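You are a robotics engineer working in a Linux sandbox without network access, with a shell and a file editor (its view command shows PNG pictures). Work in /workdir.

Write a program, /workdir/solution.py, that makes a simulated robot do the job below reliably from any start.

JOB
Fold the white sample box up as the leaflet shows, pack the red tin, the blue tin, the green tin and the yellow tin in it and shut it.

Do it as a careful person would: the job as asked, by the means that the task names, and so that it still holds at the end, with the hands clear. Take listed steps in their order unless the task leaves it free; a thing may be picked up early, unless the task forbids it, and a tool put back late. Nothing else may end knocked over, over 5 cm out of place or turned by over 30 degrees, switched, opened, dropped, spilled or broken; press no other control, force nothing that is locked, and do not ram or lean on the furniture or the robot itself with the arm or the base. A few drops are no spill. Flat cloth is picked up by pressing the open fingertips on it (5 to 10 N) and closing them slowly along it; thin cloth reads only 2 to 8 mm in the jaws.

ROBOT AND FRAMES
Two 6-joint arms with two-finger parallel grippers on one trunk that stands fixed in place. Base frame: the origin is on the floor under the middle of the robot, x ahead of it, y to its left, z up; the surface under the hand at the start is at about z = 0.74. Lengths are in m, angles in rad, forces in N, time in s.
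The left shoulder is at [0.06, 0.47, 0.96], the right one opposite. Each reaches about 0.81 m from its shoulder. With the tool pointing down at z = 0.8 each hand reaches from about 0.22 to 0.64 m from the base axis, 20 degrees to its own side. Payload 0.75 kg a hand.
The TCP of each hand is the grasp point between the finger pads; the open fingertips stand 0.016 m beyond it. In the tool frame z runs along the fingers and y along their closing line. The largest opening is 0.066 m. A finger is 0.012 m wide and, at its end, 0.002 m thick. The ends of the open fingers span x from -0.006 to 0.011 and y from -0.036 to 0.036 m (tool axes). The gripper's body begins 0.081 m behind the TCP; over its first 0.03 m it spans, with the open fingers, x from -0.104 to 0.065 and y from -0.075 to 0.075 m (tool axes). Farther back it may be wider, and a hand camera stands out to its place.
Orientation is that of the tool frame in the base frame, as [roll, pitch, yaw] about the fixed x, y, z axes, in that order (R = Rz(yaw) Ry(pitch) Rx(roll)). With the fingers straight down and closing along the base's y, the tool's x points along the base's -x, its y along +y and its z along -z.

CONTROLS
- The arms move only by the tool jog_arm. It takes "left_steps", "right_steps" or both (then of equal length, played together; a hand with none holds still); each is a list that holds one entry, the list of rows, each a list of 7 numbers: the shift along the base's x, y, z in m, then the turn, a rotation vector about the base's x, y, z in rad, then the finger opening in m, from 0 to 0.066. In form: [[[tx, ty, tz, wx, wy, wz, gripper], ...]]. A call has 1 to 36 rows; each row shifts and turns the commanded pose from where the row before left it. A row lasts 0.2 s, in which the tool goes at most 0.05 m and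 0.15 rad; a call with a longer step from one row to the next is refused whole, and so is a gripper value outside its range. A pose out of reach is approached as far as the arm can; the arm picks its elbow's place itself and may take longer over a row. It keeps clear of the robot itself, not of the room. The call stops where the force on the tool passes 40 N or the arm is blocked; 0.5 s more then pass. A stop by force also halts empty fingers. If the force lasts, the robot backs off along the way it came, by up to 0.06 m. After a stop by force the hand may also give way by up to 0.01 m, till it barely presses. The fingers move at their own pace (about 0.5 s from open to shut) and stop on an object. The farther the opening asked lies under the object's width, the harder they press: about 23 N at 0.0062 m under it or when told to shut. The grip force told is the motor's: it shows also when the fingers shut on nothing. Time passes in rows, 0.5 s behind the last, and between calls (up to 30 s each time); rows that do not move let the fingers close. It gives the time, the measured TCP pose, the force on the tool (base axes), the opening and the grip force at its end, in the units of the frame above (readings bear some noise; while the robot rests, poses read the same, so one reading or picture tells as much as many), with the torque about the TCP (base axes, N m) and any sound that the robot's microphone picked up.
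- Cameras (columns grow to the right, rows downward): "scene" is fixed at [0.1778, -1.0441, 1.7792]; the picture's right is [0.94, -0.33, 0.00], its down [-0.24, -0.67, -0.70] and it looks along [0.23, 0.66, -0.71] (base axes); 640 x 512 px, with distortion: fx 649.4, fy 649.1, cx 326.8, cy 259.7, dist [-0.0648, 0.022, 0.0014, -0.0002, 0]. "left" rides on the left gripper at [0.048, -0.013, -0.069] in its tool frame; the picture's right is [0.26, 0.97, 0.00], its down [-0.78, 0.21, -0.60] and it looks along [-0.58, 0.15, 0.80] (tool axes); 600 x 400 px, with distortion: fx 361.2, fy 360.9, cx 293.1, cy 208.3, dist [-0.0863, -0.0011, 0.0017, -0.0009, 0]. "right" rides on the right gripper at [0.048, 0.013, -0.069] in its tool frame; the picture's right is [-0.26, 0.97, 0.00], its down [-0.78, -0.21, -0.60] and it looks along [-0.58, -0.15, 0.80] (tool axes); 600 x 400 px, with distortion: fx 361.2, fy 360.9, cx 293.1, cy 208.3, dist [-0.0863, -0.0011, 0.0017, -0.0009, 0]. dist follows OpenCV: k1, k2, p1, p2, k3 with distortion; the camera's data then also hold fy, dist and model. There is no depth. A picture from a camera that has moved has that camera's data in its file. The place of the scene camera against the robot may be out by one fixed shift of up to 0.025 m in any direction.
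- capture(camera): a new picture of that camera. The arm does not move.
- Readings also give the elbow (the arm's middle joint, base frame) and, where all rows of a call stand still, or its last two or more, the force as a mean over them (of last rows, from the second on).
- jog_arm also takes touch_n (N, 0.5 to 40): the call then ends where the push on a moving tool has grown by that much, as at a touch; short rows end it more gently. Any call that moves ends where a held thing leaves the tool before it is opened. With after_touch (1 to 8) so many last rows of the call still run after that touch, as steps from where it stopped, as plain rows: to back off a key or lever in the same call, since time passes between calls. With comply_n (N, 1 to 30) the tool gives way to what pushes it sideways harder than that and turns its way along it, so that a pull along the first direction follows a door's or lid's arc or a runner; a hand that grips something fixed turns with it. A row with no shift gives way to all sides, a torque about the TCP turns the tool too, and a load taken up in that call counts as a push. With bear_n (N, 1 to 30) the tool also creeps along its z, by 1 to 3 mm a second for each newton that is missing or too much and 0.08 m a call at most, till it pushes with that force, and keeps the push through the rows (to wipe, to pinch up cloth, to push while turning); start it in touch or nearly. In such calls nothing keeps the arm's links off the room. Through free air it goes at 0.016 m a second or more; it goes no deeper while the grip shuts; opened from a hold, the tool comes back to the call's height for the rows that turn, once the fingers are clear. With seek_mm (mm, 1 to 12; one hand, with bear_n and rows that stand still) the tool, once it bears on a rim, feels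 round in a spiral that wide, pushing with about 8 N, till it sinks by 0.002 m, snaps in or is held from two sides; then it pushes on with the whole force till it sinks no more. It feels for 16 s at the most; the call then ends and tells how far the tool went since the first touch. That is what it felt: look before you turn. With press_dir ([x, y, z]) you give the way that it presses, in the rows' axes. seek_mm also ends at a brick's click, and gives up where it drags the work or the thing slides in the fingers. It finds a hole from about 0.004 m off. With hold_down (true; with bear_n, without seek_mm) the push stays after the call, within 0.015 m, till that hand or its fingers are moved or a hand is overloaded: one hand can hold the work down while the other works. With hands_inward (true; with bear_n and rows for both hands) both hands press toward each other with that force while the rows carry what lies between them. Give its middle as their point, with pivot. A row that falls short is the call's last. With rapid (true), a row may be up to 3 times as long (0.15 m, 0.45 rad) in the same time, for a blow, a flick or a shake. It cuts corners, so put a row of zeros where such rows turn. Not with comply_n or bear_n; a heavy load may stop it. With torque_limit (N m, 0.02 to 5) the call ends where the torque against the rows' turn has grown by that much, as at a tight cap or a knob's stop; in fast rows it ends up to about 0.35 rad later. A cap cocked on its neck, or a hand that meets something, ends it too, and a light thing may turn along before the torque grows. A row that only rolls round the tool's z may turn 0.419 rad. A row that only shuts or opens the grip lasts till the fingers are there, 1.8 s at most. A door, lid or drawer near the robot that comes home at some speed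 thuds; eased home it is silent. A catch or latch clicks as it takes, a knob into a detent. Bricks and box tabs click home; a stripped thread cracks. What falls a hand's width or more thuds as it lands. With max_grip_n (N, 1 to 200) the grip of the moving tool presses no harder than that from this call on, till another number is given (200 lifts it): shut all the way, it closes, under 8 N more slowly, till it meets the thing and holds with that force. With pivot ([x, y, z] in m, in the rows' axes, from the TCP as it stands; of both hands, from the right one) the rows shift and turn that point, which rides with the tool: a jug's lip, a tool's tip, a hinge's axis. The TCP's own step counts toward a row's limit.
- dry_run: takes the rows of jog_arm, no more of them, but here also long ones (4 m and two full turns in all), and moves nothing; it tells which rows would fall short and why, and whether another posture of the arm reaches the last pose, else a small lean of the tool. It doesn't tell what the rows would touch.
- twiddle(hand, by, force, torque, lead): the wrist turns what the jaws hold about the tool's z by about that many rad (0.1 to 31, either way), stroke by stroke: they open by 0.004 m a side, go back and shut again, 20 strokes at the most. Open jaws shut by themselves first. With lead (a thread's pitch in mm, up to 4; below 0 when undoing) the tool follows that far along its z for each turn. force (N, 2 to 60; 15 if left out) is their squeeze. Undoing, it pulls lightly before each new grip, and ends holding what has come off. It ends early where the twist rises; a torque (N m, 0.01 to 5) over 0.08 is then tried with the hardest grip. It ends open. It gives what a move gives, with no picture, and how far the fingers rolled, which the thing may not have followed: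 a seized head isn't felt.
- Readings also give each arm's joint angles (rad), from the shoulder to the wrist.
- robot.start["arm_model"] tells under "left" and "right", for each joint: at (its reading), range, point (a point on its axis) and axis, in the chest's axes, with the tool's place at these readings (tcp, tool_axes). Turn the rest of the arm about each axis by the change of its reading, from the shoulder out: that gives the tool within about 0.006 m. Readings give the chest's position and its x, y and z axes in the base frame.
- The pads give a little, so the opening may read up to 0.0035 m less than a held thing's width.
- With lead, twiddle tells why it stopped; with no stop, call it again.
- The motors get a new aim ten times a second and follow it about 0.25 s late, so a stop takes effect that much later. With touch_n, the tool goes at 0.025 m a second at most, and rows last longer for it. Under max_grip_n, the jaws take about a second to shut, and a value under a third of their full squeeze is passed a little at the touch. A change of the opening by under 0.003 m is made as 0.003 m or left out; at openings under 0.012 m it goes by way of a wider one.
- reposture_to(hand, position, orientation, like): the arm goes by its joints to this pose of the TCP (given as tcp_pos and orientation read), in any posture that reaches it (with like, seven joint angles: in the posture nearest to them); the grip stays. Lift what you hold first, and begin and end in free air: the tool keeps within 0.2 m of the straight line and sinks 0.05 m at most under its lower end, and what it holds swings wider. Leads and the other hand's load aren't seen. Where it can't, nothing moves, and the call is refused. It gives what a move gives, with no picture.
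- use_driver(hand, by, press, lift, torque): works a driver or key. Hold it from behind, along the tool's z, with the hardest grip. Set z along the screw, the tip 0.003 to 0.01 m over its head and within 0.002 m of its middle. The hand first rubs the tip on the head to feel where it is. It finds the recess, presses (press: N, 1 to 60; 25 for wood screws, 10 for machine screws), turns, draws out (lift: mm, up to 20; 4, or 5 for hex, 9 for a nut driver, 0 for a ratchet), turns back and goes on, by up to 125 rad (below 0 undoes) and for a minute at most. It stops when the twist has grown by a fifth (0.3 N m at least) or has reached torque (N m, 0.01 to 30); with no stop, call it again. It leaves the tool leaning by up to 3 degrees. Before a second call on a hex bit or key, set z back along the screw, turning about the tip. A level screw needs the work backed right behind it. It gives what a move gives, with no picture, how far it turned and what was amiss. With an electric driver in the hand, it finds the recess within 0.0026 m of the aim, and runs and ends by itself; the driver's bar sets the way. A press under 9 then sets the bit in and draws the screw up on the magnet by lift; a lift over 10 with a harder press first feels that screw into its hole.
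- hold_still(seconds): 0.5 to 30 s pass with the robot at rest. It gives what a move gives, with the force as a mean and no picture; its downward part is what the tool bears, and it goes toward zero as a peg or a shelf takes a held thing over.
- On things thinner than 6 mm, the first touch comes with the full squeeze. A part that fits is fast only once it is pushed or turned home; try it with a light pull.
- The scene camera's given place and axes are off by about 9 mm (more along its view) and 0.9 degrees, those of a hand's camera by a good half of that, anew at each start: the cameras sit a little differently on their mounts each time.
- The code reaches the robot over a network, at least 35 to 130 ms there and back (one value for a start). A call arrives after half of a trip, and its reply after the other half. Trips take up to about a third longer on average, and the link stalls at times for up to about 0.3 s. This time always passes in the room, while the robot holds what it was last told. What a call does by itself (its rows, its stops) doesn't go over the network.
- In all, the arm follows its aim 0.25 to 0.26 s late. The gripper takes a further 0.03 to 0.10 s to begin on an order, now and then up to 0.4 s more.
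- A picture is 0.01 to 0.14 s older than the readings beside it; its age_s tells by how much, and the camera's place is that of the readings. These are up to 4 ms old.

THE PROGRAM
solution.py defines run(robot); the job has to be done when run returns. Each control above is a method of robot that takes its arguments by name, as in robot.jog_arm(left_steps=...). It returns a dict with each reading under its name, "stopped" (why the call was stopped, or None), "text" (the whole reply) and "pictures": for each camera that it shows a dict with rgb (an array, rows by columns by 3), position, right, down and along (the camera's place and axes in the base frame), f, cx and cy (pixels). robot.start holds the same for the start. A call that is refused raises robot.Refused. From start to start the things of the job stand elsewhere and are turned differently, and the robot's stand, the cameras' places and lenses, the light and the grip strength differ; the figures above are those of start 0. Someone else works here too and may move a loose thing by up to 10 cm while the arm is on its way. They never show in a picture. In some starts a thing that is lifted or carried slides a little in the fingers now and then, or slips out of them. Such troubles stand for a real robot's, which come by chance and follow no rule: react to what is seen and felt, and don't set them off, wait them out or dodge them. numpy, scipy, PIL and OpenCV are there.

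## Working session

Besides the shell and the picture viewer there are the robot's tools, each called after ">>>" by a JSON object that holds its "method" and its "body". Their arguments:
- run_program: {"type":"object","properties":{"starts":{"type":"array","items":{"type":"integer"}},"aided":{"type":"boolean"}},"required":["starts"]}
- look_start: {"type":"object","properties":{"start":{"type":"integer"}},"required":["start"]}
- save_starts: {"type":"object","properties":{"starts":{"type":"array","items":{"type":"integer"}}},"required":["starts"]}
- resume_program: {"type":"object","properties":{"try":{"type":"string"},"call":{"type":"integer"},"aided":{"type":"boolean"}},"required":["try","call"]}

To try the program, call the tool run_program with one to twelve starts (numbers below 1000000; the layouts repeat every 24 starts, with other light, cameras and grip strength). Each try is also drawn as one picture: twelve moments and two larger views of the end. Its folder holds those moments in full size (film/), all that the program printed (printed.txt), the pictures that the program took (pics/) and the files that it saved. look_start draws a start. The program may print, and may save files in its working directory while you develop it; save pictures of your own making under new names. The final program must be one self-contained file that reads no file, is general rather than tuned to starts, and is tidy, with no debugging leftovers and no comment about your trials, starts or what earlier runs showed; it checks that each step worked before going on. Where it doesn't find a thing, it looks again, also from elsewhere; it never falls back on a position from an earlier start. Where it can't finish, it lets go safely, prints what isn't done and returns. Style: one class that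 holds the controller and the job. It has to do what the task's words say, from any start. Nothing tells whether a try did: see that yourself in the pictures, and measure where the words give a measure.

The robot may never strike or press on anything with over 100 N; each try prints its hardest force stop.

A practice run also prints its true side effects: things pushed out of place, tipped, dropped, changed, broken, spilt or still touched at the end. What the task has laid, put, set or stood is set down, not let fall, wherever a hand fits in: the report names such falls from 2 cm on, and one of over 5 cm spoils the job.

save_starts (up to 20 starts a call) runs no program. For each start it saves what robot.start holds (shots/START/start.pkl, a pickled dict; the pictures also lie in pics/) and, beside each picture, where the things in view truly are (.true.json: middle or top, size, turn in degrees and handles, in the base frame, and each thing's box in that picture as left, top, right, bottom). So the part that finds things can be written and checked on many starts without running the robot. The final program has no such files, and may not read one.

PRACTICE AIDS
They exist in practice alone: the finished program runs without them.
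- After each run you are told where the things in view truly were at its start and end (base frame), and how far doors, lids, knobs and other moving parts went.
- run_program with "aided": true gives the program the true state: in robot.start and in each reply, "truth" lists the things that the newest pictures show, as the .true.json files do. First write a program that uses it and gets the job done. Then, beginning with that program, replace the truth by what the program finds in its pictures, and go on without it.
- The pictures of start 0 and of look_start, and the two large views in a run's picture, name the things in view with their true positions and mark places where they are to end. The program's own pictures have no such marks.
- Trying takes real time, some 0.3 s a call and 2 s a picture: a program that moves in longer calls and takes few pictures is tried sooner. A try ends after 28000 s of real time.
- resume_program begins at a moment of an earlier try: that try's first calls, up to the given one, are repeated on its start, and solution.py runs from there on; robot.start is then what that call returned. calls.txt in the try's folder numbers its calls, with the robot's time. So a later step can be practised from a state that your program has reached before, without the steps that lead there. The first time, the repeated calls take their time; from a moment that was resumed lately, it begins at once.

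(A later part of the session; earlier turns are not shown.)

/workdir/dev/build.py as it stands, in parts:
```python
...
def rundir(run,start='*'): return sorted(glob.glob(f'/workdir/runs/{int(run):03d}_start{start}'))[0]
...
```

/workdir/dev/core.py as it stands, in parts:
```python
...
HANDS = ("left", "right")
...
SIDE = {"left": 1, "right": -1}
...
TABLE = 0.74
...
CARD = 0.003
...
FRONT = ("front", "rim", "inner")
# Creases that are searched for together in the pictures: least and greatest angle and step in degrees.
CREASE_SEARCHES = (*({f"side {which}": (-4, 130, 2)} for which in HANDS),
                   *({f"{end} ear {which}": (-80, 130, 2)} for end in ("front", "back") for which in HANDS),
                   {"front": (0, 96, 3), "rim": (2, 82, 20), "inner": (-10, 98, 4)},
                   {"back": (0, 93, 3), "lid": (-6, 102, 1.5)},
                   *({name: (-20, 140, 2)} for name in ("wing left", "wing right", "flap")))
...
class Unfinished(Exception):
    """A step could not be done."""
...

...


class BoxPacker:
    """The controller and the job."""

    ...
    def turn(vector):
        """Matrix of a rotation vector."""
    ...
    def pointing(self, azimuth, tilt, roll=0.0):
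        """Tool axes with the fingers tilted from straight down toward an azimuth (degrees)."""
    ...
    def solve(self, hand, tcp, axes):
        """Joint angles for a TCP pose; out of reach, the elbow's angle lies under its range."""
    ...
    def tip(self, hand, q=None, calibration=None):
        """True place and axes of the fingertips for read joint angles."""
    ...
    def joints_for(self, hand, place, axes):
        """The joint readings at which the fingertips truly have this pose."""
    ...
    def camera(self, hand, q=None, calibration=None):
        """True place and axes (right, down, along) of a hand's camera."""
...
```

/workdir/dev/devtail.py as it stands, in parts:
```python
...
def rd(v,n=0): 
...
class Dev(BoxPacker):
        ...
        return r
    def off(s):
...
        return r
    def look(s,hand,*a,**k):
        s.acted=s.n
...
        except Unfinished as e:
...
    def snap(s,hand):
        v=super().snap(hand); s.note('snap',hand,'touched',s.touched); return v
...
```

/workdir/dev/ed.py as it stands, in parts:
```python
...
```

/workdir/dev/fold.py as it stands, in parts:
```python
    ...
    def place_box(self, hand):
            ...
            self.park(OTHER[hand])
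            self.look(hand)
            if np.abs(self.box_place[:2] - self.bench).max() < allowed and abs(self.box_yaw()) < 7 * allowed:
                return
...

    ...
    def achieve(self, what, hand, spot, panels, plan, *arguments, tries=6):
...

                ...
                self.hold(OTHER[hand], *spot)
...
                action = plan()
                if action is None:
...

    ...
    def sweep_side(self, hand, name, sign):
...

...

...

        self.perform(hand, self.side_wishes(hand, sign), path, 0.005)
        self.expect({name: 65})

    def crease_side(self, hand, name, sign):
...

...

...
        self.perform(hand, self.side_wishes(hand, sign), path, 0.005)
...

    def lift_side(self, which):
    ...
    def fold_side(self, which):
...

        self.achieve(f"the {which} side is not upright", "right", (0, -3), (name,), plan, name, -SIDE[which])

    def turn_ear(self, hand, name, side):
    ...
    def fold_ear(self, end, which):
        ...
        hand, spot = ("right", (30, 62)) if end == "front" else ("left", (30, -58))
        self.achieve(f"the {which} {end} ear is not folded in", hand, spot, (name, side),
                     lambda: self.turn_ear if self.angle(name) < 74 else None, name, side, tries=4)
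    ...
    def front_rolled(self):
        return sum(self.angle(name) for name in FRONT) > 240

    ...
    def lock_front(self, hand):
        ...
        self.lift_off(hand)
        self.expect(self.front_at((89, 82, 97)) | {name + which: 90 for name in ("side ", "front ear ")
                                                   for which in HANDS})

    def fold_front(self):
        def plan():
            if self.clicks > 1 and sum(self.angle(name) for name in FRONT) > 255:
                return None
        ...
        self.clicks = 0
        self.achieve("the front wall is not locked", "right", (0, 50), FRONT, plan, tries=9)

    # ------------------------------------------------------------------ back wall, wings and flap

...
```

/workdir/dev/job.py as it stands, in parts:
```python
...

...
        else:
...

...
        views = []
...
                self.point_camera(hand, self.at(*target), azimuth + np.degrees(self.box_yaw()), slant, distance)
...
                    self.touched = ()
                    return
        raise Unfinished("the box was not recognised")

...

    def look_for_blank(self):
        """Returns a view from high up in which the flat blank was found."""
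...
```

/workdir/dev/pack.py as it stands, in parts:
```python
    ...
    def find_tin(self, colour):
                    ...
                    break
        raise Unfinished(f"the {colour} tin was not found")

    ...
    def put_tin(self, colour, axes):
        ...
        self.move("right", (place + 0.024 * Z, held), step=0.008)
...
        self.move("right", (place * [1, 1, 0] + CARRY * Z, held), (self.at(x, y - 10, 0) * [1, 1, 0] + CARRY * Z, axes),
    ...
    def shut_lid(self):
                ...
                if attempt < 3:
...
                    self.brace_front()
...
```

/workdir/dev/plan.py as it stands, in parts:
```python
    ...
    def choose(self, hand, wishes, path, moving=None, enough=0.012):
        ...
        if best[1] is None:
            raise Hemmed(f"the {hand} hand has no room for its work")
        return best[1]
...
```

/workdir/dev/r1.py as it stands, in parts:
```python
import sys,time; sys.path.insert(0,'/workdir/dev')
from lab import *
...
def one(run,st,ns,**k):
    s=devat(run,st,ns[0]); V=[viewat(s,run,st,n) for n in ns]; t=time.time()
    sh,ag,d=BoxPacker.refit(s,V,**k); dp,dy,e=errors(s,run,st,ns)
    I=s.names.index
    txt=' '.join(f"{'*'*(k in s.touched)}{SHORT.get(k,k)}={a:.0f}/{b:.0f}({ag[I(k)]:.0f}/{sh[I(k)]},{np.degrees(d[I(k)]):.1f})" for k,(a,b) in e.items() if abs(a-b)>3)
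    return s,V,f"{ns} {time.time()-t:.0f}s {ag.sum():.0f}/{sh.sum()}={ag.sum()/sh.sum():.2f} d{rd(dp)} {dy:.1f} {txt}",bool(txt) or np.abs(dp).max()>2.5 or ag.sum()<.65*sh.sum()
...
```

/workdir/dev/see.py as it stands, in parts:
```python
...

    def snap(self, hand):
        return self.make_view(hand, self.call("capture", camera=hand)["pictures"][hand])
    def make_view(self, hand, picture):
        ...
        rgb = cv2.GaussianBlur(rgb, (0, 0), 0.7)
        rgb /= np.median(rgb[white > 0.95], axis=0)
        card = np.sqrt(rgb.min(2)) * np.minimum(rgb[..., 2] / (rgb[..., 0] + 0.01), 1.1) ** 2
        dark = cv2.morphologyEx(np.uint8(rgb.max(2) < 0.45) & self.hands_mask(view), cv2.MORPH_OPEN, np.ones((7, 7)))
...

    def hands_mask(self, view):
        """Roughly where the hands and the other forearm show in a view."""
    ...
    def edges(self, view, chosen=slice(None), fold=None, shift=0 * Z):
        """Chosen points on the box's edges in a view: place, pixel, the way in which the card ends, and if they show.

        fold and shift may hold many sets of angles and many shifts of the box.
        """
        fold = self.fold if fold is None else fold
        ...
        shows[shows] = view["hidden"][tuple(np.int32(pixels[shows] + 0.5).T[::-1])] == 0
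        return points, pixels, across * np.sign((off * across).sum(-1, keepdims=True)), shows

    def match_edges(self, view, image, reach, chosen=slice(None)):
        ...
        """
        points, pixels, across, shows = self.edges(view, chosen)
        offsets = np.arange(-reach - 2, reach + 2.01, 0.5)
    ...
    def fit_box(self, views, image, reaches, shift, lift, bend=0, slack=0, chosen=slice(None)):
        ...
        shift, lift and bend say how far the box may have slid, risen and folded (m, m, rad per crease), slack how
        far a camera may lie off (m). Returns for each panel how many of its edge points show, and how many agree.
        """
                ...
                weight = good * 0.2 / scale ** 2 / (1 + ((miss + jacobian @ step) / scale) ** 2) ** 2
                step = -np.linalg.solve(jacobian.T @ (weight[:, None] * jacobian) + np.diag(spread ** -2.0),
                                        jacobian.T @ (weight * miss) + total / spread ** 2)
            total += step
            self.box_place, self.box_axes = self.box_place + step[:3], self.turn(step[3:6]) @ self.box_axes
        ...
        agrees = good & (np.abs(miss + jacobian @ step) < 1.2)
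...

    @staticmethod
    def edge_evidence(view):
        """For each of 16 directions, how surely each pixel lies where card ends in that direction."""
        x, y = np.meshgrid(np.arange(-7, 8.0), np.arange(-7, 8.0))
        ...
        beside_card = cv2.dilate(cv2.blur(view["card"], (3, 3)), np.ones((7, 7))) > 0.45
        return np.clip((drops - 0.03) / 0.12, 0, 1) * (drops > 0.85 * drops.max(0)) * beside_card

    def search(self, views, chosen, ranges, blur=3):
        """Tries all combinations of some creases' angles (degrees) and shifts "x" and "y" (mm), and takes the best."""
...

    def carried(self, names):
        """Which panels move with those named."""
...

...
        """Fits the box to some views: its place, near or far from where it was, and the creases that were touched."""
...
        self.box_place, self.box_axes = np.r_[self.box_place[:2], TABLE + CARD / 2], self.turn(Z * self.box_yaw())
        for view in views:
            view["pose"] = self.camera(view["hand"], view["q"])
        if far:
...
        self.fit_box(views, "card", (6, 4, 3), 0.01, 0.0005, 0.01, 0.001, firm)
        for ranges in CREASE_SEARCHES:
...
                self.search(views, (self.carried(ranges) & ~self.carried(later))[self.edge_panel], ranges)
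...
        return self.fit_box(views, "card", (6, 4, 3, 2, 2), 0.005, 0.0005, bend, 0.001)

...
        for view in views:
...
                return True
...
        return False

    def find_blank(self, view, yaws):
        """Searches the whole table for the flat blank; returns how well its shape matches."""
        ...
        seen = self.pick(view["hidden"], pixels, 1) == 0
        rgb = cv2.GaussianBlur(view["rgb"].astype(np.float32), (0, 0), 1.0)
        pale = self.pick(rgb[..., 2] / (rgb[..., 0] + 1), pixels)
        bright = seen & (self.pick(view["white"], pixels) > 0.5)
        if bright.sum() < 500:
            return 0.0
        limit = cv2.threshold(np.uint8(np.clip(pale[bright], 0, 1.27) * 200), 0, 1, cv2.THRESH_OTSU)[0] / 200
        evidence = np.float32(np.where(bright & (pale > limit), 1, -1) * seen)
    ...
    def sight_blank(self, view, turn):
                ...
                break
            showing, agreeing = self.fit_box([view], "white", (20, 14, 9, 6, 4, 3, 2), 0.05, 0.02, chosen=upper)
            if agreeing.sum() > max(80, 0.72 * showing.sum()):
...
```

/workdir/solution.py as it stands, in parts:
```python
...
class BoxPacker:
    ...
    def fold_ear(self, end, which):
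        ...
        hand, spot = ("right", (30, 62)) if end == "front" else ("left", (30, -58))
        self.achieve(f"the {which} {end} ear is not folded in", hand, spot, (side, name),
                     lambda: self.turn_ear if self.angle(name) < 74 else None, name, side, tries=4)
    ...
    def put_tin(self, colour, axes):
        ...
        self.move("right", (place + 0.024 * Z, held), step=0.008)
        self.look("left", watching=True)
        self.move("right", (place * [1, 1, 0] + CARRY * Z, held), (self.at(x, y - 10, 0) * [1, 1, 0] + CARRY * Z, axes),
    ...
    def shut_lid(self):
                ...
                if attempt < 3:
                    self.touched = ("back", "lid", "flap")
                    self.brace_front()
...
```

```bash
cd /workdir; cat > /tmp/e.py <<'E'
import sys; sys.path.insert(0,'/workdir/dev')
from ed import *
rep('core','"rim": (0, 100, 20), "inner": (-8, 112, 4)}','"rim": (2, 82, 20), "inner": (-10, 98, 4)}')
sub('see','    def refit','    def find_blank','''    def refit(self, views, touched, far):
        """Fits the box to some views: its place, near or far from where it was, and the creases that were touched."""
        firm = ~self.carried(touched)[self.edge_panel]
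        self.box_place, self.box_axes = np.r_[self.box_place[:2], TABLE + CARD / 2], self.turn(Z * self.box_yaw())
        for view in views:
            view["pose"] = self.camera(view["hand"], view["q"])
        if far:
            self.search(views, firm, {"x": (-120, 120, 8), "y": (-120, 120, 8), "floor": (-45, 45, 3)}, 11)
        self.search(views, firm, {"x": (-15, 15, 3), "y": (-15, 15, 3), "floor": (-6, 6, 1.2)})
        self.fit_box(views, "card", (6, 4, 3), 0.01, 0.0005, 0.01, 0.001, firm)
        for ranges in CREASE_SEARCHES:
            if set(ranges) & set(touched):
                later = [name for name in touched if self.names.index(name) > self.names.index([*ranges][-1])]
                self.search(views, (self.carried(ranges) & ~self.carried(later))[self.edge_panel], ranges)
        bend = np.where([name in touched for name in self.names], 0.25, 0.05)
        return self.fit_box(views, "card", (6, 4, 3, 2, 2), 0.005, 0.0005, bend, 0.001)

    def recognise(self, views):
        """Fits the box to some views, ever more widely, until its edges agree with them; returns whether they do."""
        before = self.box_place, self.box_axes, self.fold
        for view in views:
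            view["evidence"] = self.edge_evidence(view)
        for far in (False, True):
            showing, agreeing = self.refit(views, self.touched, far)
            amiss = [*itertools.compress(self.names, agreeing + 8 < 0.5 * showing)]
            if amiss and "floor" not in amiss and agreeing.sum() > 100:
                showing, agreeing = self.refit(views, [*self.touched, *amiss], False)
            if agreeing.sum() > max(110, 0.75 * showing.sum()):
                return True
            self.box_place, self.box_axes, self.fold = before
        return False

''')
rep('see','''Returns for each panel how many of its edge points show, how many of them
        agree, and how far its angle stays in doubt.''','''Returns for each panel how many of its edge points show, and how many agree.''')
rep('see','''                doubt = np.linalg.inv(jacobian.T @ (weight[:, None] * jacobian) + np.diag(spread ** -2.0))
                step = -doubt @ (jacobian.T @ (weight * miss) + total / spread ** 2)
''','''                step = -np.linalg.solve(jacobian.T @ (weight[:, None] * jacobian) + np.diag(spread ** -2.0),
                                        jacobian.T @ (weight * miss) + total / spread ** 2)
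''')
rep('see','''        return (*(np.bincount(panel, count, len(self.names)) for count in (None, agrees)),
                np.sqrt(np.diag(doubt))[5:size])
''','''        return [np.bincount(panel, count, len(self.names)) for count in (None, agrees)]
''')
rep('see','showing, agreeing, _ = self.fit_box','showing, agreeing = self.fit_box')
sub('job','    def sights','    def look_for_blank','''    def sights(self, hand, panels):
        """Targets (mm from the box's middle), azimuths, slants and distances from which a hand sees some panels."""
        lid, side = self.angle("back") + self.angle("lid"), SIDE[hand]
        if hand == "left" and ("lid" in panels or lid > 15):
            target = (0, np.interp(lid, [100, 170], [110, 20]), 70)
            ways = (-10, 30, 0.34), (-90, 5, 0.35), (-45, 35, 0.36), (-25, 20, 0.39)
        else:
            x, y, _ = self.in_box(self.card_points()[self.card_panel == self.names.index(panels[0])].mean(0))
            target = (0.6 * x, np.clip(0.5 * y + 35 * side, -55, 55), 20)
            ways = (-90 * side, 28, 0.27), (-55 * side, 30, 0.28), (-110 * side, 38, 0.27), (-60 * side, 15, 0.38)
        return [(target, *way) for way in ways]

    def look(self, hand, panels=("floor",), sights=None):
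        """Fits the box to what a hand's camera shows of it; what was touched is looked at from two places."""
        views = []
        for target, azimuth, slant, distance in sights or self.sights(hand, panels):
            with contextlib.suppress(Hemmed):
                self.point_camera(hand, self.at(*target), azimuth + np.degrees(self.box_yaw()), slant, distance)
                views = [*views[-1:], self.snap(hand)]
                if len(views) > bool(self.touched) and self.recognise(views):
                    self.touched = ()
                    return
        raise Unfinished("the box was not recognised")

    def watch(self):
        """Looks at the box with the left hand, from where that is out of the right one's way."""
        ways = (-25, 30, 0.4), (-45, 25, 0.42), (-10, 35, 0.38), (-35, 35, 0.44)
        self.look("left", sights=[((0, 0, 20), *way) for way in ways])

''')
rep('core','''class BoxPacker:''','''class Hemmed(Unfinished):
    """A hand has no room for a move."""


class BoxPacker:''')
t=open('/workdir/dev/plan.py').read().replace('raise Unfinished','raise Hemmed'); open('/workdir/dev/plan.py','w').write(t)
t=open('/workdir/dev/pack.py').read().replace('self.look("left", watching=True)','self.watch()'); open('/workdir/dev/pack.py','w').write(t)
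rep('fold','''                self.look(hand)
                action = plan()''','''                self.look(hand, panels)
                action = plan()''')
rep('fold','hand, spot, (side, name),','hand, spot, (name, side),')
rep('fold','''"right", (0, -3),
                     (name, "front ear " + which, "back ear " + which), plan, name, -SIDE[which])''','''"right", (0, -3), (name,), plan, name, -SIDE[which])''')
rep('fold','''        self.perform(hand, self.side_wishes(hand, sign), path, 0.005)
        self.expect({name: 88, name.replace("side", "front ear"): -42, name.replace("side", "back ear"): -42})
''','''        ears = name.replace("side", "front ear"), name.replace("side", "back ear")
        self.touched += ears
        self.perform(hand, self.side_wishes(hand, sign), path, 0.005)
        self.expect({name: 90} | dict.fromkeys(ears, -40))
''')
rep('pack','self.touched = ("back", "lid", "flap")','self.touched = ("back", "lid")')
sub('devtail','    def refit','    def snap','''    def off(s):
        t=copy.copy(s); t.use_truth(); dp=(s.box_place-t.box_place)[:2]*1000; dy=np.degrees(s.box_yaw()-t.box_yaw())
        e={k:(s.angle(k),t.angle(k)) for k in s.names[1:]}; e['inner']=tuple(np.add(e['inner'],e.pop('rim'))+e['front']); e['lid']=tuple(np.add(e['lid'],e['back']))
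        return f"d{rd(dp)} {dy:.1f} "+' '.join(f"{'*'*(k in s.touched)}{SHORT.get(k,k)}={a:.0f}/{b:.0f}" for k,(a,b) in e.items() if abs(a-b)>3), np.abs(dp).max()>6 or abs(dy)>2 or any(abs(a-b)>12 for a,b in e.values())
    def refit(s,views,touched,far):
        sh,ag=r=super().refit(views,touched,far); s.note('refit',len(views),'far'*far,[t for t in touched if t not in s.touched] or '',f"{ag.sum():.0f}/{sh.sum()}",s.off()[0] if s.tr else ''); return r
    def recognise(s,views):
        r=super().recognise(views)
        if r and s.tr and s.off()[1]:
            print(s.n,'PERC',s.off()[0])
            if CHEAT: s.use_truth()
        if not s.tr: s.note('seen',r,rd(s.box_place*1000),rd(np.degrees(s.box_yaw())),' '.join(f"{SHORT.get(k,k)}={s.angle(k):.0f}" for k in s.names if abs(s.angle(k))>2.5))
        return r
    def look(s,hand,*a,**k):
        s.acted=s.n
        try: super().look(hand,*a,**k)
        except Unfinished as e:
            if not CHEAT or isinstance(e,Stopped): raise
            print(s.n,'PERC unrecognised'); s.use_truth(); s.touched=()
''')
E
python3 /tmp/e.py; cat dev/fake.py
cat > dev/r2.py <<'E'
from r1 import *
run,st=sys.argv[1].split('_'); run=int(run); mode=sys.argv[4]; rng=np.random.default_rng(int(sys.argv[5]) if len(sys.argv)>5 else 0); N=0
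R={k:v for d in CREASE_SEARCHES for k,v in d.items()}
for ns in looks(run,st,int(sys.argv[2]),int(sys.argv[3])):
    s=devat(run,st,ns[0]); V=[viewat(s,run,st,n) for n in ns]; s.tr=_S(run,st)[ns[-1]]['tr']; s.n=ns[-1]; s.notes=[]
    if 'fold' in mode:
        if len(ns)<2: continue
        s.expect({k:rng.uniform(*R[k][:2]) for k in s.touched})
    if 'move' in mode:
        if s.touched: continue
        d=rng.uniform(-1,1,2)*rng.choice([.03,.09]); s.box_place=s.box_place+np.r_[d,0]; s.box_axes=s.turn(Z*rng.uniform(-.2,.2))@s.box_axes
    t=time.time(); ok=BoxPacker.recognise(s,V); N+=1
    if not ok or s.off()[1] or 'all' in mode: print(ns,ok,f'{time.time()-t:.0f}s',' | '.join(x.split('refit')[1] for x in s.notes)[-230:],flush=True)
print(N,'looks',f'{time.time()-t:.0f}s')
E
(python3 dev/r2.py 48_13 99 600 fold > /tmp/a.txt 2>&1 &  python3 dev/r2.py 48_17 104 600 fold > /tmp/b.txt 2>&1; wait); cat /tmp/a.txt; echo; cat /tmp/b.txt
```

```text
"""dry test of an experiment with an ideal robot (no pictures)"""
import sys,pickle,numpy as np
from scipy.spatial.transform import Rotation as Ro
G={}; exec(compile(open('/workdir/solution.py').read(),'/workdir/solution.py','exec'),G)
class Fake:
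    class Refused(Exception): pass
    def __init__(s): s.start={} if G['STATE'] else pickle.load(open('/workdir/shots/%s/start.pkl'%(sys.argv[1:] or ['7'])[0],'rb')); s.t=0
    def reply(s):
        r={'stopped':None,'text':'','time_s':s.t}; s.d.clicks=2
        for h in G['HANDS']:
            _,_,p,A,_=s.d.links(h,s.d.goal[h]); r[h+'_tcp_pos']=p; r[h+'_orientation']=Ro.from_matrix(A).as_euler('xyz'); r[h+'_grip_width']=s.d.grip[h]; r[h+'_joint angles']=[0]*7
            r[h+'_mean force']=r[h+'_wrist_torque']=r[h+'_wrist_force']=[0,0,0]
            if s.d.joint_room(s.d.goal[h])<0: print('   !! joint room',h,s.d.goal[h])
            g=s.d.room_gap(s.d.hand_points(s.d.tip(h,s.d.goal[h]),0)[1])
            if g<0.003: print('   !! room',h,round(g,4),s.d.n,G['rd'](s.d.inbox(s.d.tip(h,s.d.goal[h])[0])))
        gap=s.d.arm_gap(s.d.goal,s.d.grip)
        if gap<0.004: print('   !! arm gap',round(gap,3),s.d.n)
        return r
    def jog_arm(s,**k): s.t+=0.6+0.2*len((k.get('left_steps') or k.get('right_steps'))[0]); return s.reply()
    def reposture_to(s,**k): return s.reply()
    def dry_run(s,**k): return {'text':''}
    def hold_still(s,**k): return s.reply()
    def capture(s,camera): return {'stopped':None,'pictures':PICS}
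PICS=pickle.load(open('/workdir/shots/7/start.pkl','rb'))['pictures']
f=Fake(); d=G['Dev'](f); f.d=d
if not G['STATE']:
    import json,glob
    K=(sys.argv[1:] or ['7'])[0]
    B=[t for fn in glob.glob(f'/workdir/shots/{K}/pics/*.true.json') for t in (lambda j:j if isinstance(j,list) else j.get('things',j))(json.load(open(fn))) if t['name']=='white sample box'][0]
    def sight(v):
        if d.box_place[0]==0: d.box_place=np.r_[B['centre'][:2],.7415]; d.box_axes=d.turn([0,0,np.radians(B['yaw'])])
        return True
    def cloth(s,views):
        y={'2':60,'5':-80,'11':70,'15':40,'16':180,'20':100,'22':60}.get(K)
        s.cl=getattr(s,'cl',0)+1
        if y is None or s.cl>1: return np.zeros((0,3)),np.zeros(0)
        return np.array([s.at(x,y,3) for x in(120,125,130,152)]),np.array([-.01,-.005,0,.022])
    G['Dev'].find_cloth=cloth
    G['Dev'].sight_blank=lambda s,v,t:sight(v); G['Dev'].calibrate=lambda s,v:[1]
G['Dev'].refit=lambda *a,**k:True
TY=float((sys.argv[2:] or [-.24])[0]); TX=float((sys.argv[3:] or [.4])[0])
def st(s,v):
    for i,c in enumerate(G['TINS']): s.tins.setdefault(c,np.array([TX+.078*i,TY]))
    return list(G['TINS'])
G['Dev'].sight_tins=st; G['Dev'].has_tin=lambda s:True
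if G['STATE'] and d.tr and getattr(d,'cheat',True): d.use_truth()
G['Dev'].use_truth=lambda *a,**k:None
try: G['exp'](d)
finally: print('==',getattr(d,'marks',''),d.n,round(f.t))
Traceback (most recent call last):
  File "/workdir/dev/r2.py", line 5, in <module>
    s=devat(run,st,ns[0]); V=[viewat(s,run,st,n) for n in ns]; s.tr=_S(run,st)[ns[-1]]['tr']; s.n=ns[-1]; s.notes=[]
                                                                    ^^
NameError: name '_S' is not defined

Traceback (most recent call last):
  File "/workdir/dev/r2.py", line 5, in <module>
    s=devat(run,st,ns[0]); V=[viewat(s,run,st,n) for n in ns]; s.tr=_S(run,st)[ns[-1]]['tr']; s.n=ns[-1]; s.notes=[]
                                                                    ^^
NameError: name '_S' is not defined
```

```bash
cd /workdir; sed -i 's/^from r1 import \*/from r1 import *\nfrom lab import _S,_L/' dev/r2.py; python3 - <<'E'
import sys; sys.path.insert(0,'/workdir/dev')
from ed import *
rep('fake',"G['Dev'].refit=lambda *a,**k:True","G['Dev'].recognise=lambda *a,**k:True")
rep('fake',"return list(G['TINS'])","return {c:(1,p) for c,p in s.tins.items()}")
rep('r1',"sh,ag,d=BoxPacker.refit(s,V,**k);","[v.update(evidence=s.edge_evidence(v)) for v in V]; sh,ag=BoxPacker.refit(s,V,s.touched,False);")
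rep('r1',",{np.degrees(d[I(k)]):.1f})",")")
E
(python3 dev/r2.py 48_13 99 600 fold > /tmp/a.txt 2>&1 &  python3 dev/r2.py 48_17 104 600 fold > /tmp/b.txt 2>&1; wait); cat /tmp/a.txt; echo; cat /tmp/b.txt
```

```text
[164, 166] True 1s  2   404/418 d[-1, -1] -0.1 *beL=60/0
[277, 279] False 17s  d[-1, 1] 0.0 feR=75/90 feL=80/90 *front=85/89 *inner=73/268 |  2 far  331/512 d[-1, 0] 0.0 *front=80/89 *inner=79/268 |  2  ['front ear right', 'front ear left'] 417/593 d[-1, 1] 0.0 feR=75/90 feL=80/90 *front=85/89 *inner=73/268
[312, 315] False 11s  2   58/432 d[12, 15] -2.7 *back=73/0 *lid=84/11 |  2 far  156/348 d[0, 82] -0.4 *back=74/0 *lid=106/31
[355, 358] True 2s  2   475/511 d[-1, -1] -0.2 *wR=-2/85
12 looks 3s

[185, 187] True 1s  2   482/518 d[0, -1] 0.3 *beL=38/0
[386, 389] False 13s  2   145/216 d[1, 15] 0.1 *back=60/0 *lid=94/34 |  2   347/676 d[0, 27] 0.4 *back=28/0 *lid=40/12 |  2 far  217/325 d[1, 40] -0.0 *back=60/0 *lid=100/39
14 looks 4s
```

```bash
cd /workdir; export OMP_NUM_THREADS=1 OPENBLAS_NUM_THREADS=1; (timeout 550 python3 dev/r2.py 48_13 99 600 move > /tmp/a.txt 2>&1 &  timeout 550 python3 dev/r2.py 48_17 250 600 move > /tmp/b.txt 2>&1; wait); cat /tmp/a.txt; echo; cat /tmp/b.txt
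```

```text
[305] False 6s  1   25/88 d[-11, -7] -6.0  |  1 far  100/106 d[0, 0] -0.1 
34 looks 7s

[379] False 6s  1   60/126 d[-3, 3] -1.4  |  1 far  110/127 d[0, 0] 0.2 
30 looks 1s
```

```bash
cd /workdir; export OMP_NUM_THREADS=1 OPENBLAS_NUM_THREADS=1; cat > /tmp/e.py <<'E'
import sys; sys.path.insert(0,'/workdir/dev')
from ed import *
sub('see','    def search','    def carried','''    def support(self, view, chosen, folds, shifts, blur):
        """How well a view bears out the chosen edge points for each of many sets of angles and shifts."""
        evidence = np.array([cv2.dilate(layer, np.ones((blur, blur))) for layer in view["evidence"]])
        scores = []
        for part in np.array_split(np.arange(len(folds)), len(folds) * len(chosen) // 30000 + 1):
            _, pixels, across, shows = self.edges(view, chosen, folds[part], shifts[part])
            column, row = np.int32(pixels[shows] + 0.5).T
            direction = np.int32(np.round(np.arctan2(*across[shows].T[::-1]) * 8 / np.pi))
            scores.append(np.bincount(np.nonzero(shows)[0], evidence[direction, row, column] - 0.4, len(part)))
        return np.concatenate(scores)

    def search(self, views, chosen, ranges, blur=3):
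        """Tries all combinations of some creases' angles (degrees) and shifts "x" and "y" (mm), and takes the best."""
        grids = np.meshgrid(*(np.arange(low, high + 0.1, step) for low, high, step in ranges.values()))
        folds, shifts = np.tile(self.fold, (grids[0].size, 1)), np.zeros((grids[0].size, 3))
        for name, grid in zip(ranges, grids):
            if name in self.names:
                folds[:, self.names.index(name)] = np.radians(grid.ravel())
            else:
                shifts[:, "xy".index(name)] = grid.ravel() / 1000
        for every, kept in ((7, 60), (1, 1)):
            support = sum(self.support(view, np.flatnonzero(chosen)[::every], folds, shifts, blur) for view in views)
            best = np.argsort(5 * np.abs(folds - self.fold).sum(1) - every * support)[:kept]
            folds, shifts = folds[best], shifts[best]
        self.box_place, self.box_axes = self.box_place + shifts[0], self.box_axes @ self.turn(Z * folds[0, 0])
        self.fold = np.r_[0, folds[0, 1:]]

''')
rep('see','''                self.search(views, (self.carried(ranges) & ~self.carried(later))[self.edge_panel], ranges)''','''                self.search(views, ~self.carried(later)[self.edge_panel], ranges)''')
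rep('see','''        if far:
            self.search''','''        if far:
            self.expect(dict.fromkeys(touched, 0))
            self.search''')
E
python3 /tmp/e.py; (python3 dev/r2.py 48_13 99 600 fold > /tmp/a.txt 2>&1 &  python3 dev/r2.py 48_17 104 600 fold > /tmp/b.txt 2>&1; wait); cat /tmp/a.txt; echo; cat /tmp/b.txt;  (python3 dev/r2.py 48_13 240 600 fold 1 > /tmp/a.txt 2>&1 &  python3 dev/r2.py 48_17 320 600 fold 1 > /tmp/b.txt 2>&1; wait); cat /tmp/a.txt; echo; cat /tmp/b.txt; python3 dev/r1.py 48_13 340 372 1
```

```text
[164, 166] True 2s  2   404/418 d[-1, -1] -0.1 *beL=60/0
[277, 279] False 20s [-1, 1] 0.0 feR=81/90 feL=101/90 *front=85/89 *inner=73/268 |  2 far  414/600 d[-1, 1] 0.0 *front=84/89 *inner=75/268 |  2  ['front ear right', 'front ear left'] 429/592 d[-1, 1] 0.0 feR=81/90 feL=101/90 *front=85/89 *inner=73/268
12 looks 3s

[185, 187] True 2s  2   482/518 d[0, -1] 0.3 *beL=38/0
14 looks 4s
[277, 279] True 3s  2   420/460 d[-1, 1] 0.0 *inner=253/268
9 looks 4s

8 looks 4s
[345, 348] 2s 568/613=0.93 d[-1, 0] -0.1 
[355, 358] 2s 551/587=0.94 d[-1, 0] -0.1 
[364, 367] 2s 550/589=0.93 d[-1, 0] -0.2 
```

View /workdir/v/a.png

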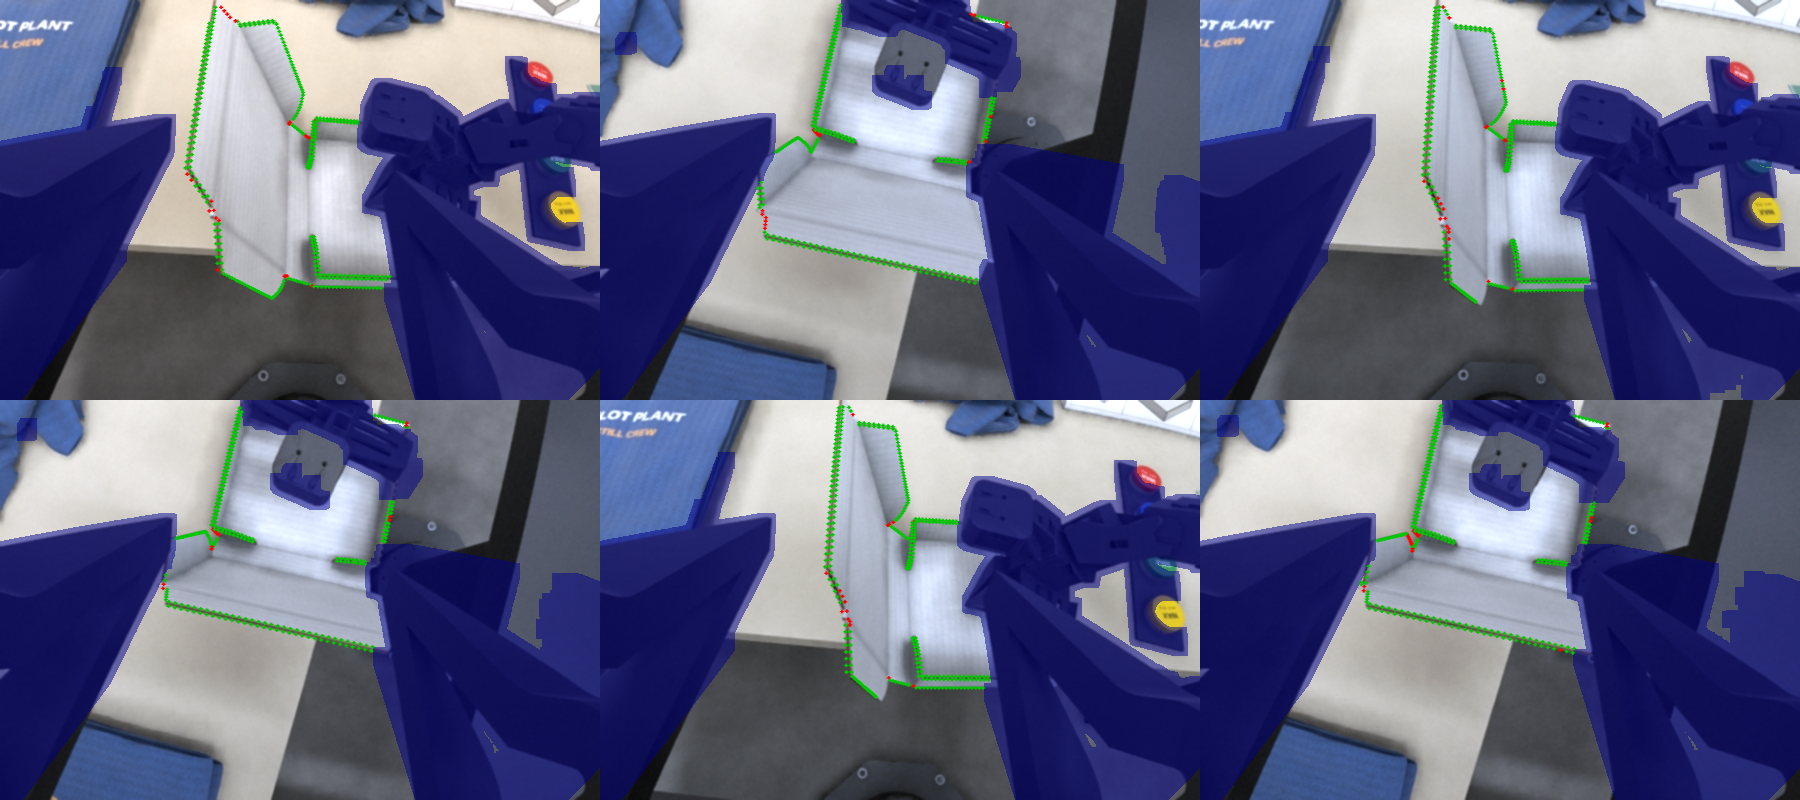

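```bash
cd /workdir; export OMP_NUM_THREADS=1 OPENBLAS_NUM_THREADS=1; cat > /tmp/e.py <<'E'
import sys; sys.path.insert(0,'/workdir/dev')
from ed import *
sub('see','''        rgb /= np.median(rgb[white > 0.95], axis=0)
        card =''','    def hands_mask','''        bright = rgb[white > 0.6]
        rgb /= np.median(bright[np.argsort(bright[:, 0] / bright[:, 2])[:len(bright) // 5]], axis=0)
        rgb /= np.percentile(rgb.min(2), 97)
        pale = np.minimum(rgb[..., 2] / (rgb[..., 0] + 0.01), 1.1)
        dark = cv2.morphologyEx(np.uint8(rgb.max(2) < 0.5) & self.hands_mask(view), cv2.MORPH_OPEN, np.ones((7, 7)))
        return dict(view, colour=rgb, white=white, pale=pale, card=np.sqrt(rgb.min(2)) * pale ** 2,
                    hidden=cv2.dilate(dark, np.ones((11, 11))))

''')
rep('see','''        rgb = cv2.GaussianBlur(view["rgb"].astype(np.float32), (0, 0), 1.0)
        pale = self.pick(rgb[..., 2] / (rgb[..., 0] + 1), pixels)
''','''        pale = self.pick(view["pale"], pixels)
''')
rep('see','np.uint8(np.clip(pale[bright], 0, 1.27) * 200)','np.uint8(pale[bright] * 200)')
rep('see','''        return points, pixels, across * np.sign((off * across).sum(-1, keepdims=True)), shows''','''        return points, pixels, across * np.sign((off * across).sum(-1, keepdims=True)), shows, cut > 0.7''')
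rep('see','''        """Chosen points on the box's edges in a view: place, pixel, the way in which the card ends, and if they show.

        fold and shift may hold many sets of angles and many shifts of the box.
''','''        """Chosen points on the box's edges in a view; fold and shift may hold many sets of angles and shifts.

        Returns their places and pixels, the ways in which the card ends, if they show, and if its cut face does.
''')
rep('see','points, pixels, across, shows = self.edges(view, chosen)','points, pixels, across, shows, _ = self.edges(view, chosen)')
rep('see','_, pixels, across, shows = self.edges(view, chosen, folds[part], shifts[part])','_, pixels, across, shows, cut = self.edges(view, chosen, folds[part], shifts[part])')
rep('see','''            scores.append(np.bincount(np.nonzero(shows)[0], evidence[direction, row, column] - 0.4, len(part)))''','''            found = evidence[direction % 16, row, column] * np.where(cut[shows], evidence[16, row, column], 1)
            scores.append(np.bincount(np.nonzero(shows)[0], found - 0.4, len(part)))''')
rep('see','''        return np.clip((drops - 0.03) / 0.12, 0, 1) * (drops > 0.85 * drops.max(0)) * beside_card''','''        brown = cv2.morphologyEx(cv2.blur(view["pale"], (3, 3)), cv2.MORPH_BLACKHAT, np.ones((11, 11)))
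        return np.clip(np.r_[drops * (drops > 0.85 * drops.max(0)) * beside_card, [1.5 * brown]] / 0.12 - 0.25, 0, 1)''')
rep('see','"""For each of 16 directions, how surely each pixel lies where card ends in that direction."""','"""How surely each pixel lies where card ends, for each of 16 directions, and on a thin brown cut face."""')
E
python3 /tmp/e.py; cat > /tmp/t.py <<'E'
import sys; sys.path.insert(0,'/workdir/dev')
from r1 import *
from lab import _S
for run,st in ((48,13),(48,17),(47,7)):
  for ns in looks(run,st):
    if 'inner' not in _S(run,st)[ns[0]]['touched']: continue
    s=devat(run,st,ns[-1]); s.use_truth(); V=[viewat(s,run,st,n) for n in ns]; [v.update(evidence=s.edge_evidence(v)) for v in V]
    tr=[round(s.angle(k)) for k in FRONT]
    s.fit_box(V,'card',(6,4,3),.01,.0005,.01,.001,~s.carried(FRONT)[s.edge_panel])
    G=np.array(list(itertools.product(range(0,97,3),range(2,83,20),range(-10,99,4)))); F=np.array([s.folded(s.front_at(g)) for g in G])
    ch=np.flatnonzero(~s.carried(['back'])[s.edge_panel])[::3]
    sc=3*sum(s.support(v,ch,F,np.zeros((len(F),3)),3) for v in V); near=(np.abs(G.sum(1)-sum(tr))<20)&(np.abs(G[:,0]-tr[0])<12)
    print(run,st,ns,tr,G[near][sc[near].argmax()],round(sc[near].max()),G[~near][sc[~near].argmax()],round(sc[~near].max()),flush=True)
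E
python3 /tmp/t.py
```

```text
48 13 [253, 255] [1, 19, 4] [ 6  2 14] 180 [15  2 -6] 175
48 13 [261, 263] [45, 20, 6] [51  2 14] 183 [57  2  2] 185
48 13 [277, 279] [89, 76, 102] [90 82 82] 108 [90 42 42] 101
48 13 [289] [89, 81, 98] [90 82 82] 57 [90  2 46] 56
48 17 [339, 341] [0, 15, 3] [6 2 6] 272 [12  2 -6] 266
48 17 [347, 349] [47, 17, 5] [51  2 14] 239 [60  2 -6] 230
48 17 [363] [89, 81, 98] [90 82 86] 81 [90  2 50] 80
47 7 [250, 252] [0, 22, 3] [ 3  2 22] 246 [12  2  6] 233
47 7 [258, 260] [45, 22, 4] [48 22 -2] 224 [57  2  2] 218
47 7 [274] [89, 81, 98] [90 82 86] 75 [78 62 30] 71
```

```bash
cd /workdir; export OMP_NUM_THREADS=1 OPENBLAS_NUM_THREADS=1; python3 - <<'E'
import sys; sys.path.insert(0,'/workdir/dev')
from ed import *
rep('fold','return sum(self.angle(name) for name in FRONT) > 240','return self.angle("front") > 78 and sum(self.angle(name) for name in FRONT) > 150')
rep('fold','if self.clicks > 1 and sum(self.angle(name) for name in FRONT) > 255:','if self.clicks > 1 and self.front_rolled():')
rep('fold','''FRONT, plan, tries=9)
''','''FRONT, plan, tries=9)
        self.expect(LOCKED)
''')
rep('fold','''self.expect(self.front_at((89, 82, 97)) | {name + which: 90 for name in ("side ", "front ear ")
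                                                   for which in HANDS})''','self.expect(LOCKED)')
rep('core','''# Creases that are searched''','''LOCKED = {"front": 89, "rim": 82, "inner": 97} | {f"{name} {which}": 90 for name in ("side", "front ear") for which in HANDS}
# Creases that are searched''')
E
cat > dev/r3.py <<'E'
from r1 import *
from lab import _S,_L
for a in sys.argv[1:]:
    run,st=a.split('_'); run=int(run); L=_L(run,st); S=_S(run,st)
    notes=open(build.rundir(run,st)+'/notes.txt').read().split('\n')
    for l in [l for l in notes if ': calib' in l]:
        n=int(l.split(':')[0]); k=int(l.split()[-1]); caps=[m for m in L if L[m][0]=='capture' and m<=n][-k:]
        s=devat(run,st,caps[0]); v=viewat(s,run,st,caps[0]); f=s.sight_blank(v,180)
        V=[viewat(s,run,st,m) for m in caps]; s.notes=[]; s.tr=S[n]['tr']; ok=s.calibrate(V); o=devat(run,st,n+1)
        d=[]
        for h in HANDS:
            A=s.pointing(-80*SIDE[h],30); q=o.joints_for(h,o.at(0,0,0),A); d.append(rd(s.inbox(s.tip(h,q)[0]),1))
        print(a,n,f,ok,k,[x for x in s.notes if 'fit' in x][-1].count(',')+1,d,flush=True)
E
(timeout 570 python3 dev/r3.py 50_0 50_2 50_5 50_11 > /tmp/a.txt 2>&1 & timeout 570 python3 dev/r3.py 50_15 50_16 50_20 50_22 > /tmp/b.txt 2>&1; wait); cat /tmp/a.txt /tmp/b.txt
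```

```text
50_0 35 True True 13 13 [[0.1, 0.2, 0.1], [-0.2, -0.4, -0.7]]
50_0 98 True True 19 19 [[-0.2, -0.2, -0.0], [-0.1, -0.1, 0.2]]
50_2 31 True True 13 12 [[-0.1, 0.7, -0.9], [-0.4, 0.5, -0.2]]
50_2 253 True True 19 16 [[0.2, 0.7, 0.3], [-0.2, -0.1, -0.1]]
50_5 32 True True 13 13 [[-0.3, -0.1, 0.1], [0.1, -0.1, 0.2]]
50_5 94 True True 19 19 [[0.0, 0.1, 0.0], [-0.0, -0.0, 0.1]]
50_11 32 True True 13 13 [[0.0, 0.0, -0.0], [0.5, 0.1, 0.2]]
50_11 228 True True 19 19 [[-0.0, -0.1, -0.0], [-0.0, -0.0, 0.0]]
50_15 35 True True 13 13 [[0.0, 0.0, -0.0], [-0.0, -0.0, 0.0]]
50_15 125 True True 19 19 [[-0.0, 0.1, -0.0], [-0.1, 0.0, 0.0]]
50_16 31 True True 13 13 [[-0.1, -0.0, -0.0], [-0.1, -0.1, -0.0]]
50_16 101 True True 19 19 [[0.0, 0.0, 0.1], [0.0, 0.0, -0.0]]
50_20 32 True True 13 13 [[-0.0, 0.0, 0.0], [0.4, -0.1, -0.0]]
50_22 33 True True 13 13 [[-0.1, 0.0, -0.0], [0.3, -0.4, -0.2]]
50_22 153 True True 19 18 [[0.1, -0.0, 0.1], [-0.0, 0.0, -0.0]]
```

```bash
cd /workdir; export OMP_NUM_THREADS=1 OPENBLAS_NUM_THREADS=1; ( (for s in 0 2 5 11; do echo S$s; python3 dev/r2.py 50_$s 0 600 none; done) > /tmp/a.txt 2>&1 &  (for s in 15 16 22; do echo S$s; python3 dev/r2.py 50_$s 0 600 none; done; python3 dev/r2.py 47_7 0 600 none) > /tmp/b.txt 2>&1; wait); cat /tmp/a.txt; echo; cat /tmp/b.txt
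```

```text
S0
18 looks 1s
S2
30 looks 1s
S5
15 looks 1s
S11
34 looks 1s

S15
[138] True 1s  1   223/244 d[1, -1] 0.0 *sR=38/26
19 looks 1s
S16
16 looks 1s
S22
23 looks 1s
[291] False 7s  1   110/125 d[-1, 1] -0.1  |  1 far  110/125 d[-1, 1] -0.1 
[478, 480] True 5s  2   217/351 d[-1, -10] 0.1 beR=85/90 beL=85/90 *back=79/91 |  2  ['front'] 161/181 d[-1, -5] 0.3 beR=85/90 beL=85/90 front=54/89 inner=166/268 *flap=63/56
[490, 492] False 10s  2   114/191 d[-2, 8] -0.1 beR=90/87 beL=90/87 *back=64/53 *flap=61/56 |  2 far  48/153 d[-4, 113] -0.3 beR=90/87 beL=90/87 *back=92/53 *lid=130/103 *flap=110/56
[499, 501] False 13s  2   219/353 d[-1, -9] 0.2 *back=79/90 *flap=63/56 |  2  ['front'] 163/222 d[-1, -2] 0.2 front=59/89 inner=175/268 *flap=64/56 |  2 far  42/129 d[-99, 143] 6.7 *flap=72/56
[520, 522] False 13s  2   217/354 d[0, -10] 0.3 beR=87/90 *back=79/90 *flap=61/56 |  2  ['front'] 163/226 d[-1, -3] 0.2 beR=87/90 front=59/89 inner=171/268 *flap=61/56 |  2 far  46/129 d[-106, 139] 6.0 beR=87/90 *back=84/90 *lid=162/165 *flap=72/56
[532] False 5s  1   30/106 d[-15, 5] -4.4 beR=90/87 beL=90/87 *back=86/54 *lid=135/106 *flap=86/56 |  1 far  54/175 d[94, -126] -3.1 beR=90/87 beL=90/87 *back=59/54 *lid=64/106 *flap=15/56
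70 looks 5s
```

```bash
cd /workdir; export OMP_NUM_THREADS=1; cat > /tmp/t.py <<'E'
import sys; sys.path.insert(0,'/workdir/dev')
from r1 import *
ims=[]
for run,st,n in ((47,7,478),(47,7,480),(47,7,490),(47,7,492),(48,13,506),(48,17,578)):
    s=devat(run,st,n); s.use_truth(); v=viewat(s,run,st,n); print(n,s.truth()); ims.append(overlay(s,v))
mosaic(ims,3,'/workdir/v/a.png',1)
E
python3 /tmp/t.py
```

```text
478 box [396, -4, 741] y1 t0 sL=90 feL?=90 beL=90 front?=89 rim=81 back=91 inner?=98 sR=90 wL=89 flap=56 lid=74 wR=99 beR=90 feR?=90
480 box [396, -5, 741] y1 t0 sL=90 feL?=90 beL=90 front?=89 rim?=81 back=91 inner=98 sR=90 wL=89 flap=56 lid=74 wR=99 beR=90 feR?=90
490 box [398, 1, 741] y2 t0 sL=90 feL?=90 beL=87 front?=89 rim=81 back=53 inner?=97 sR=90 wL=89 flap=56 lid=50 wR=98 beR=87 feR?=91
492 box [398, 1, 741] y2 t0 sL=90 feL?=90 beL=87 front?=89 rim=81 back=53 inner?=97 sR=90 wL=89 flap=56 lid=50 wR=98 beR=87 feR?=91
506 box [386, -1, 741] y2 t0 inner?=98 sL=90 rim=81 beL=89 feL?=90 front?=89 wL=92 back=87 flap=85 lid=94 beR=89 wR=101 sR=90 feR?=90
578 box [392, 3, 741] y2 t0 sL=89 beL=90 back=87 feL=90 front?=89 wL=96 rim=81 lid=95 inner?=98 sR=90 flap?=85 beR=89 feR?=90 wR=91
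```

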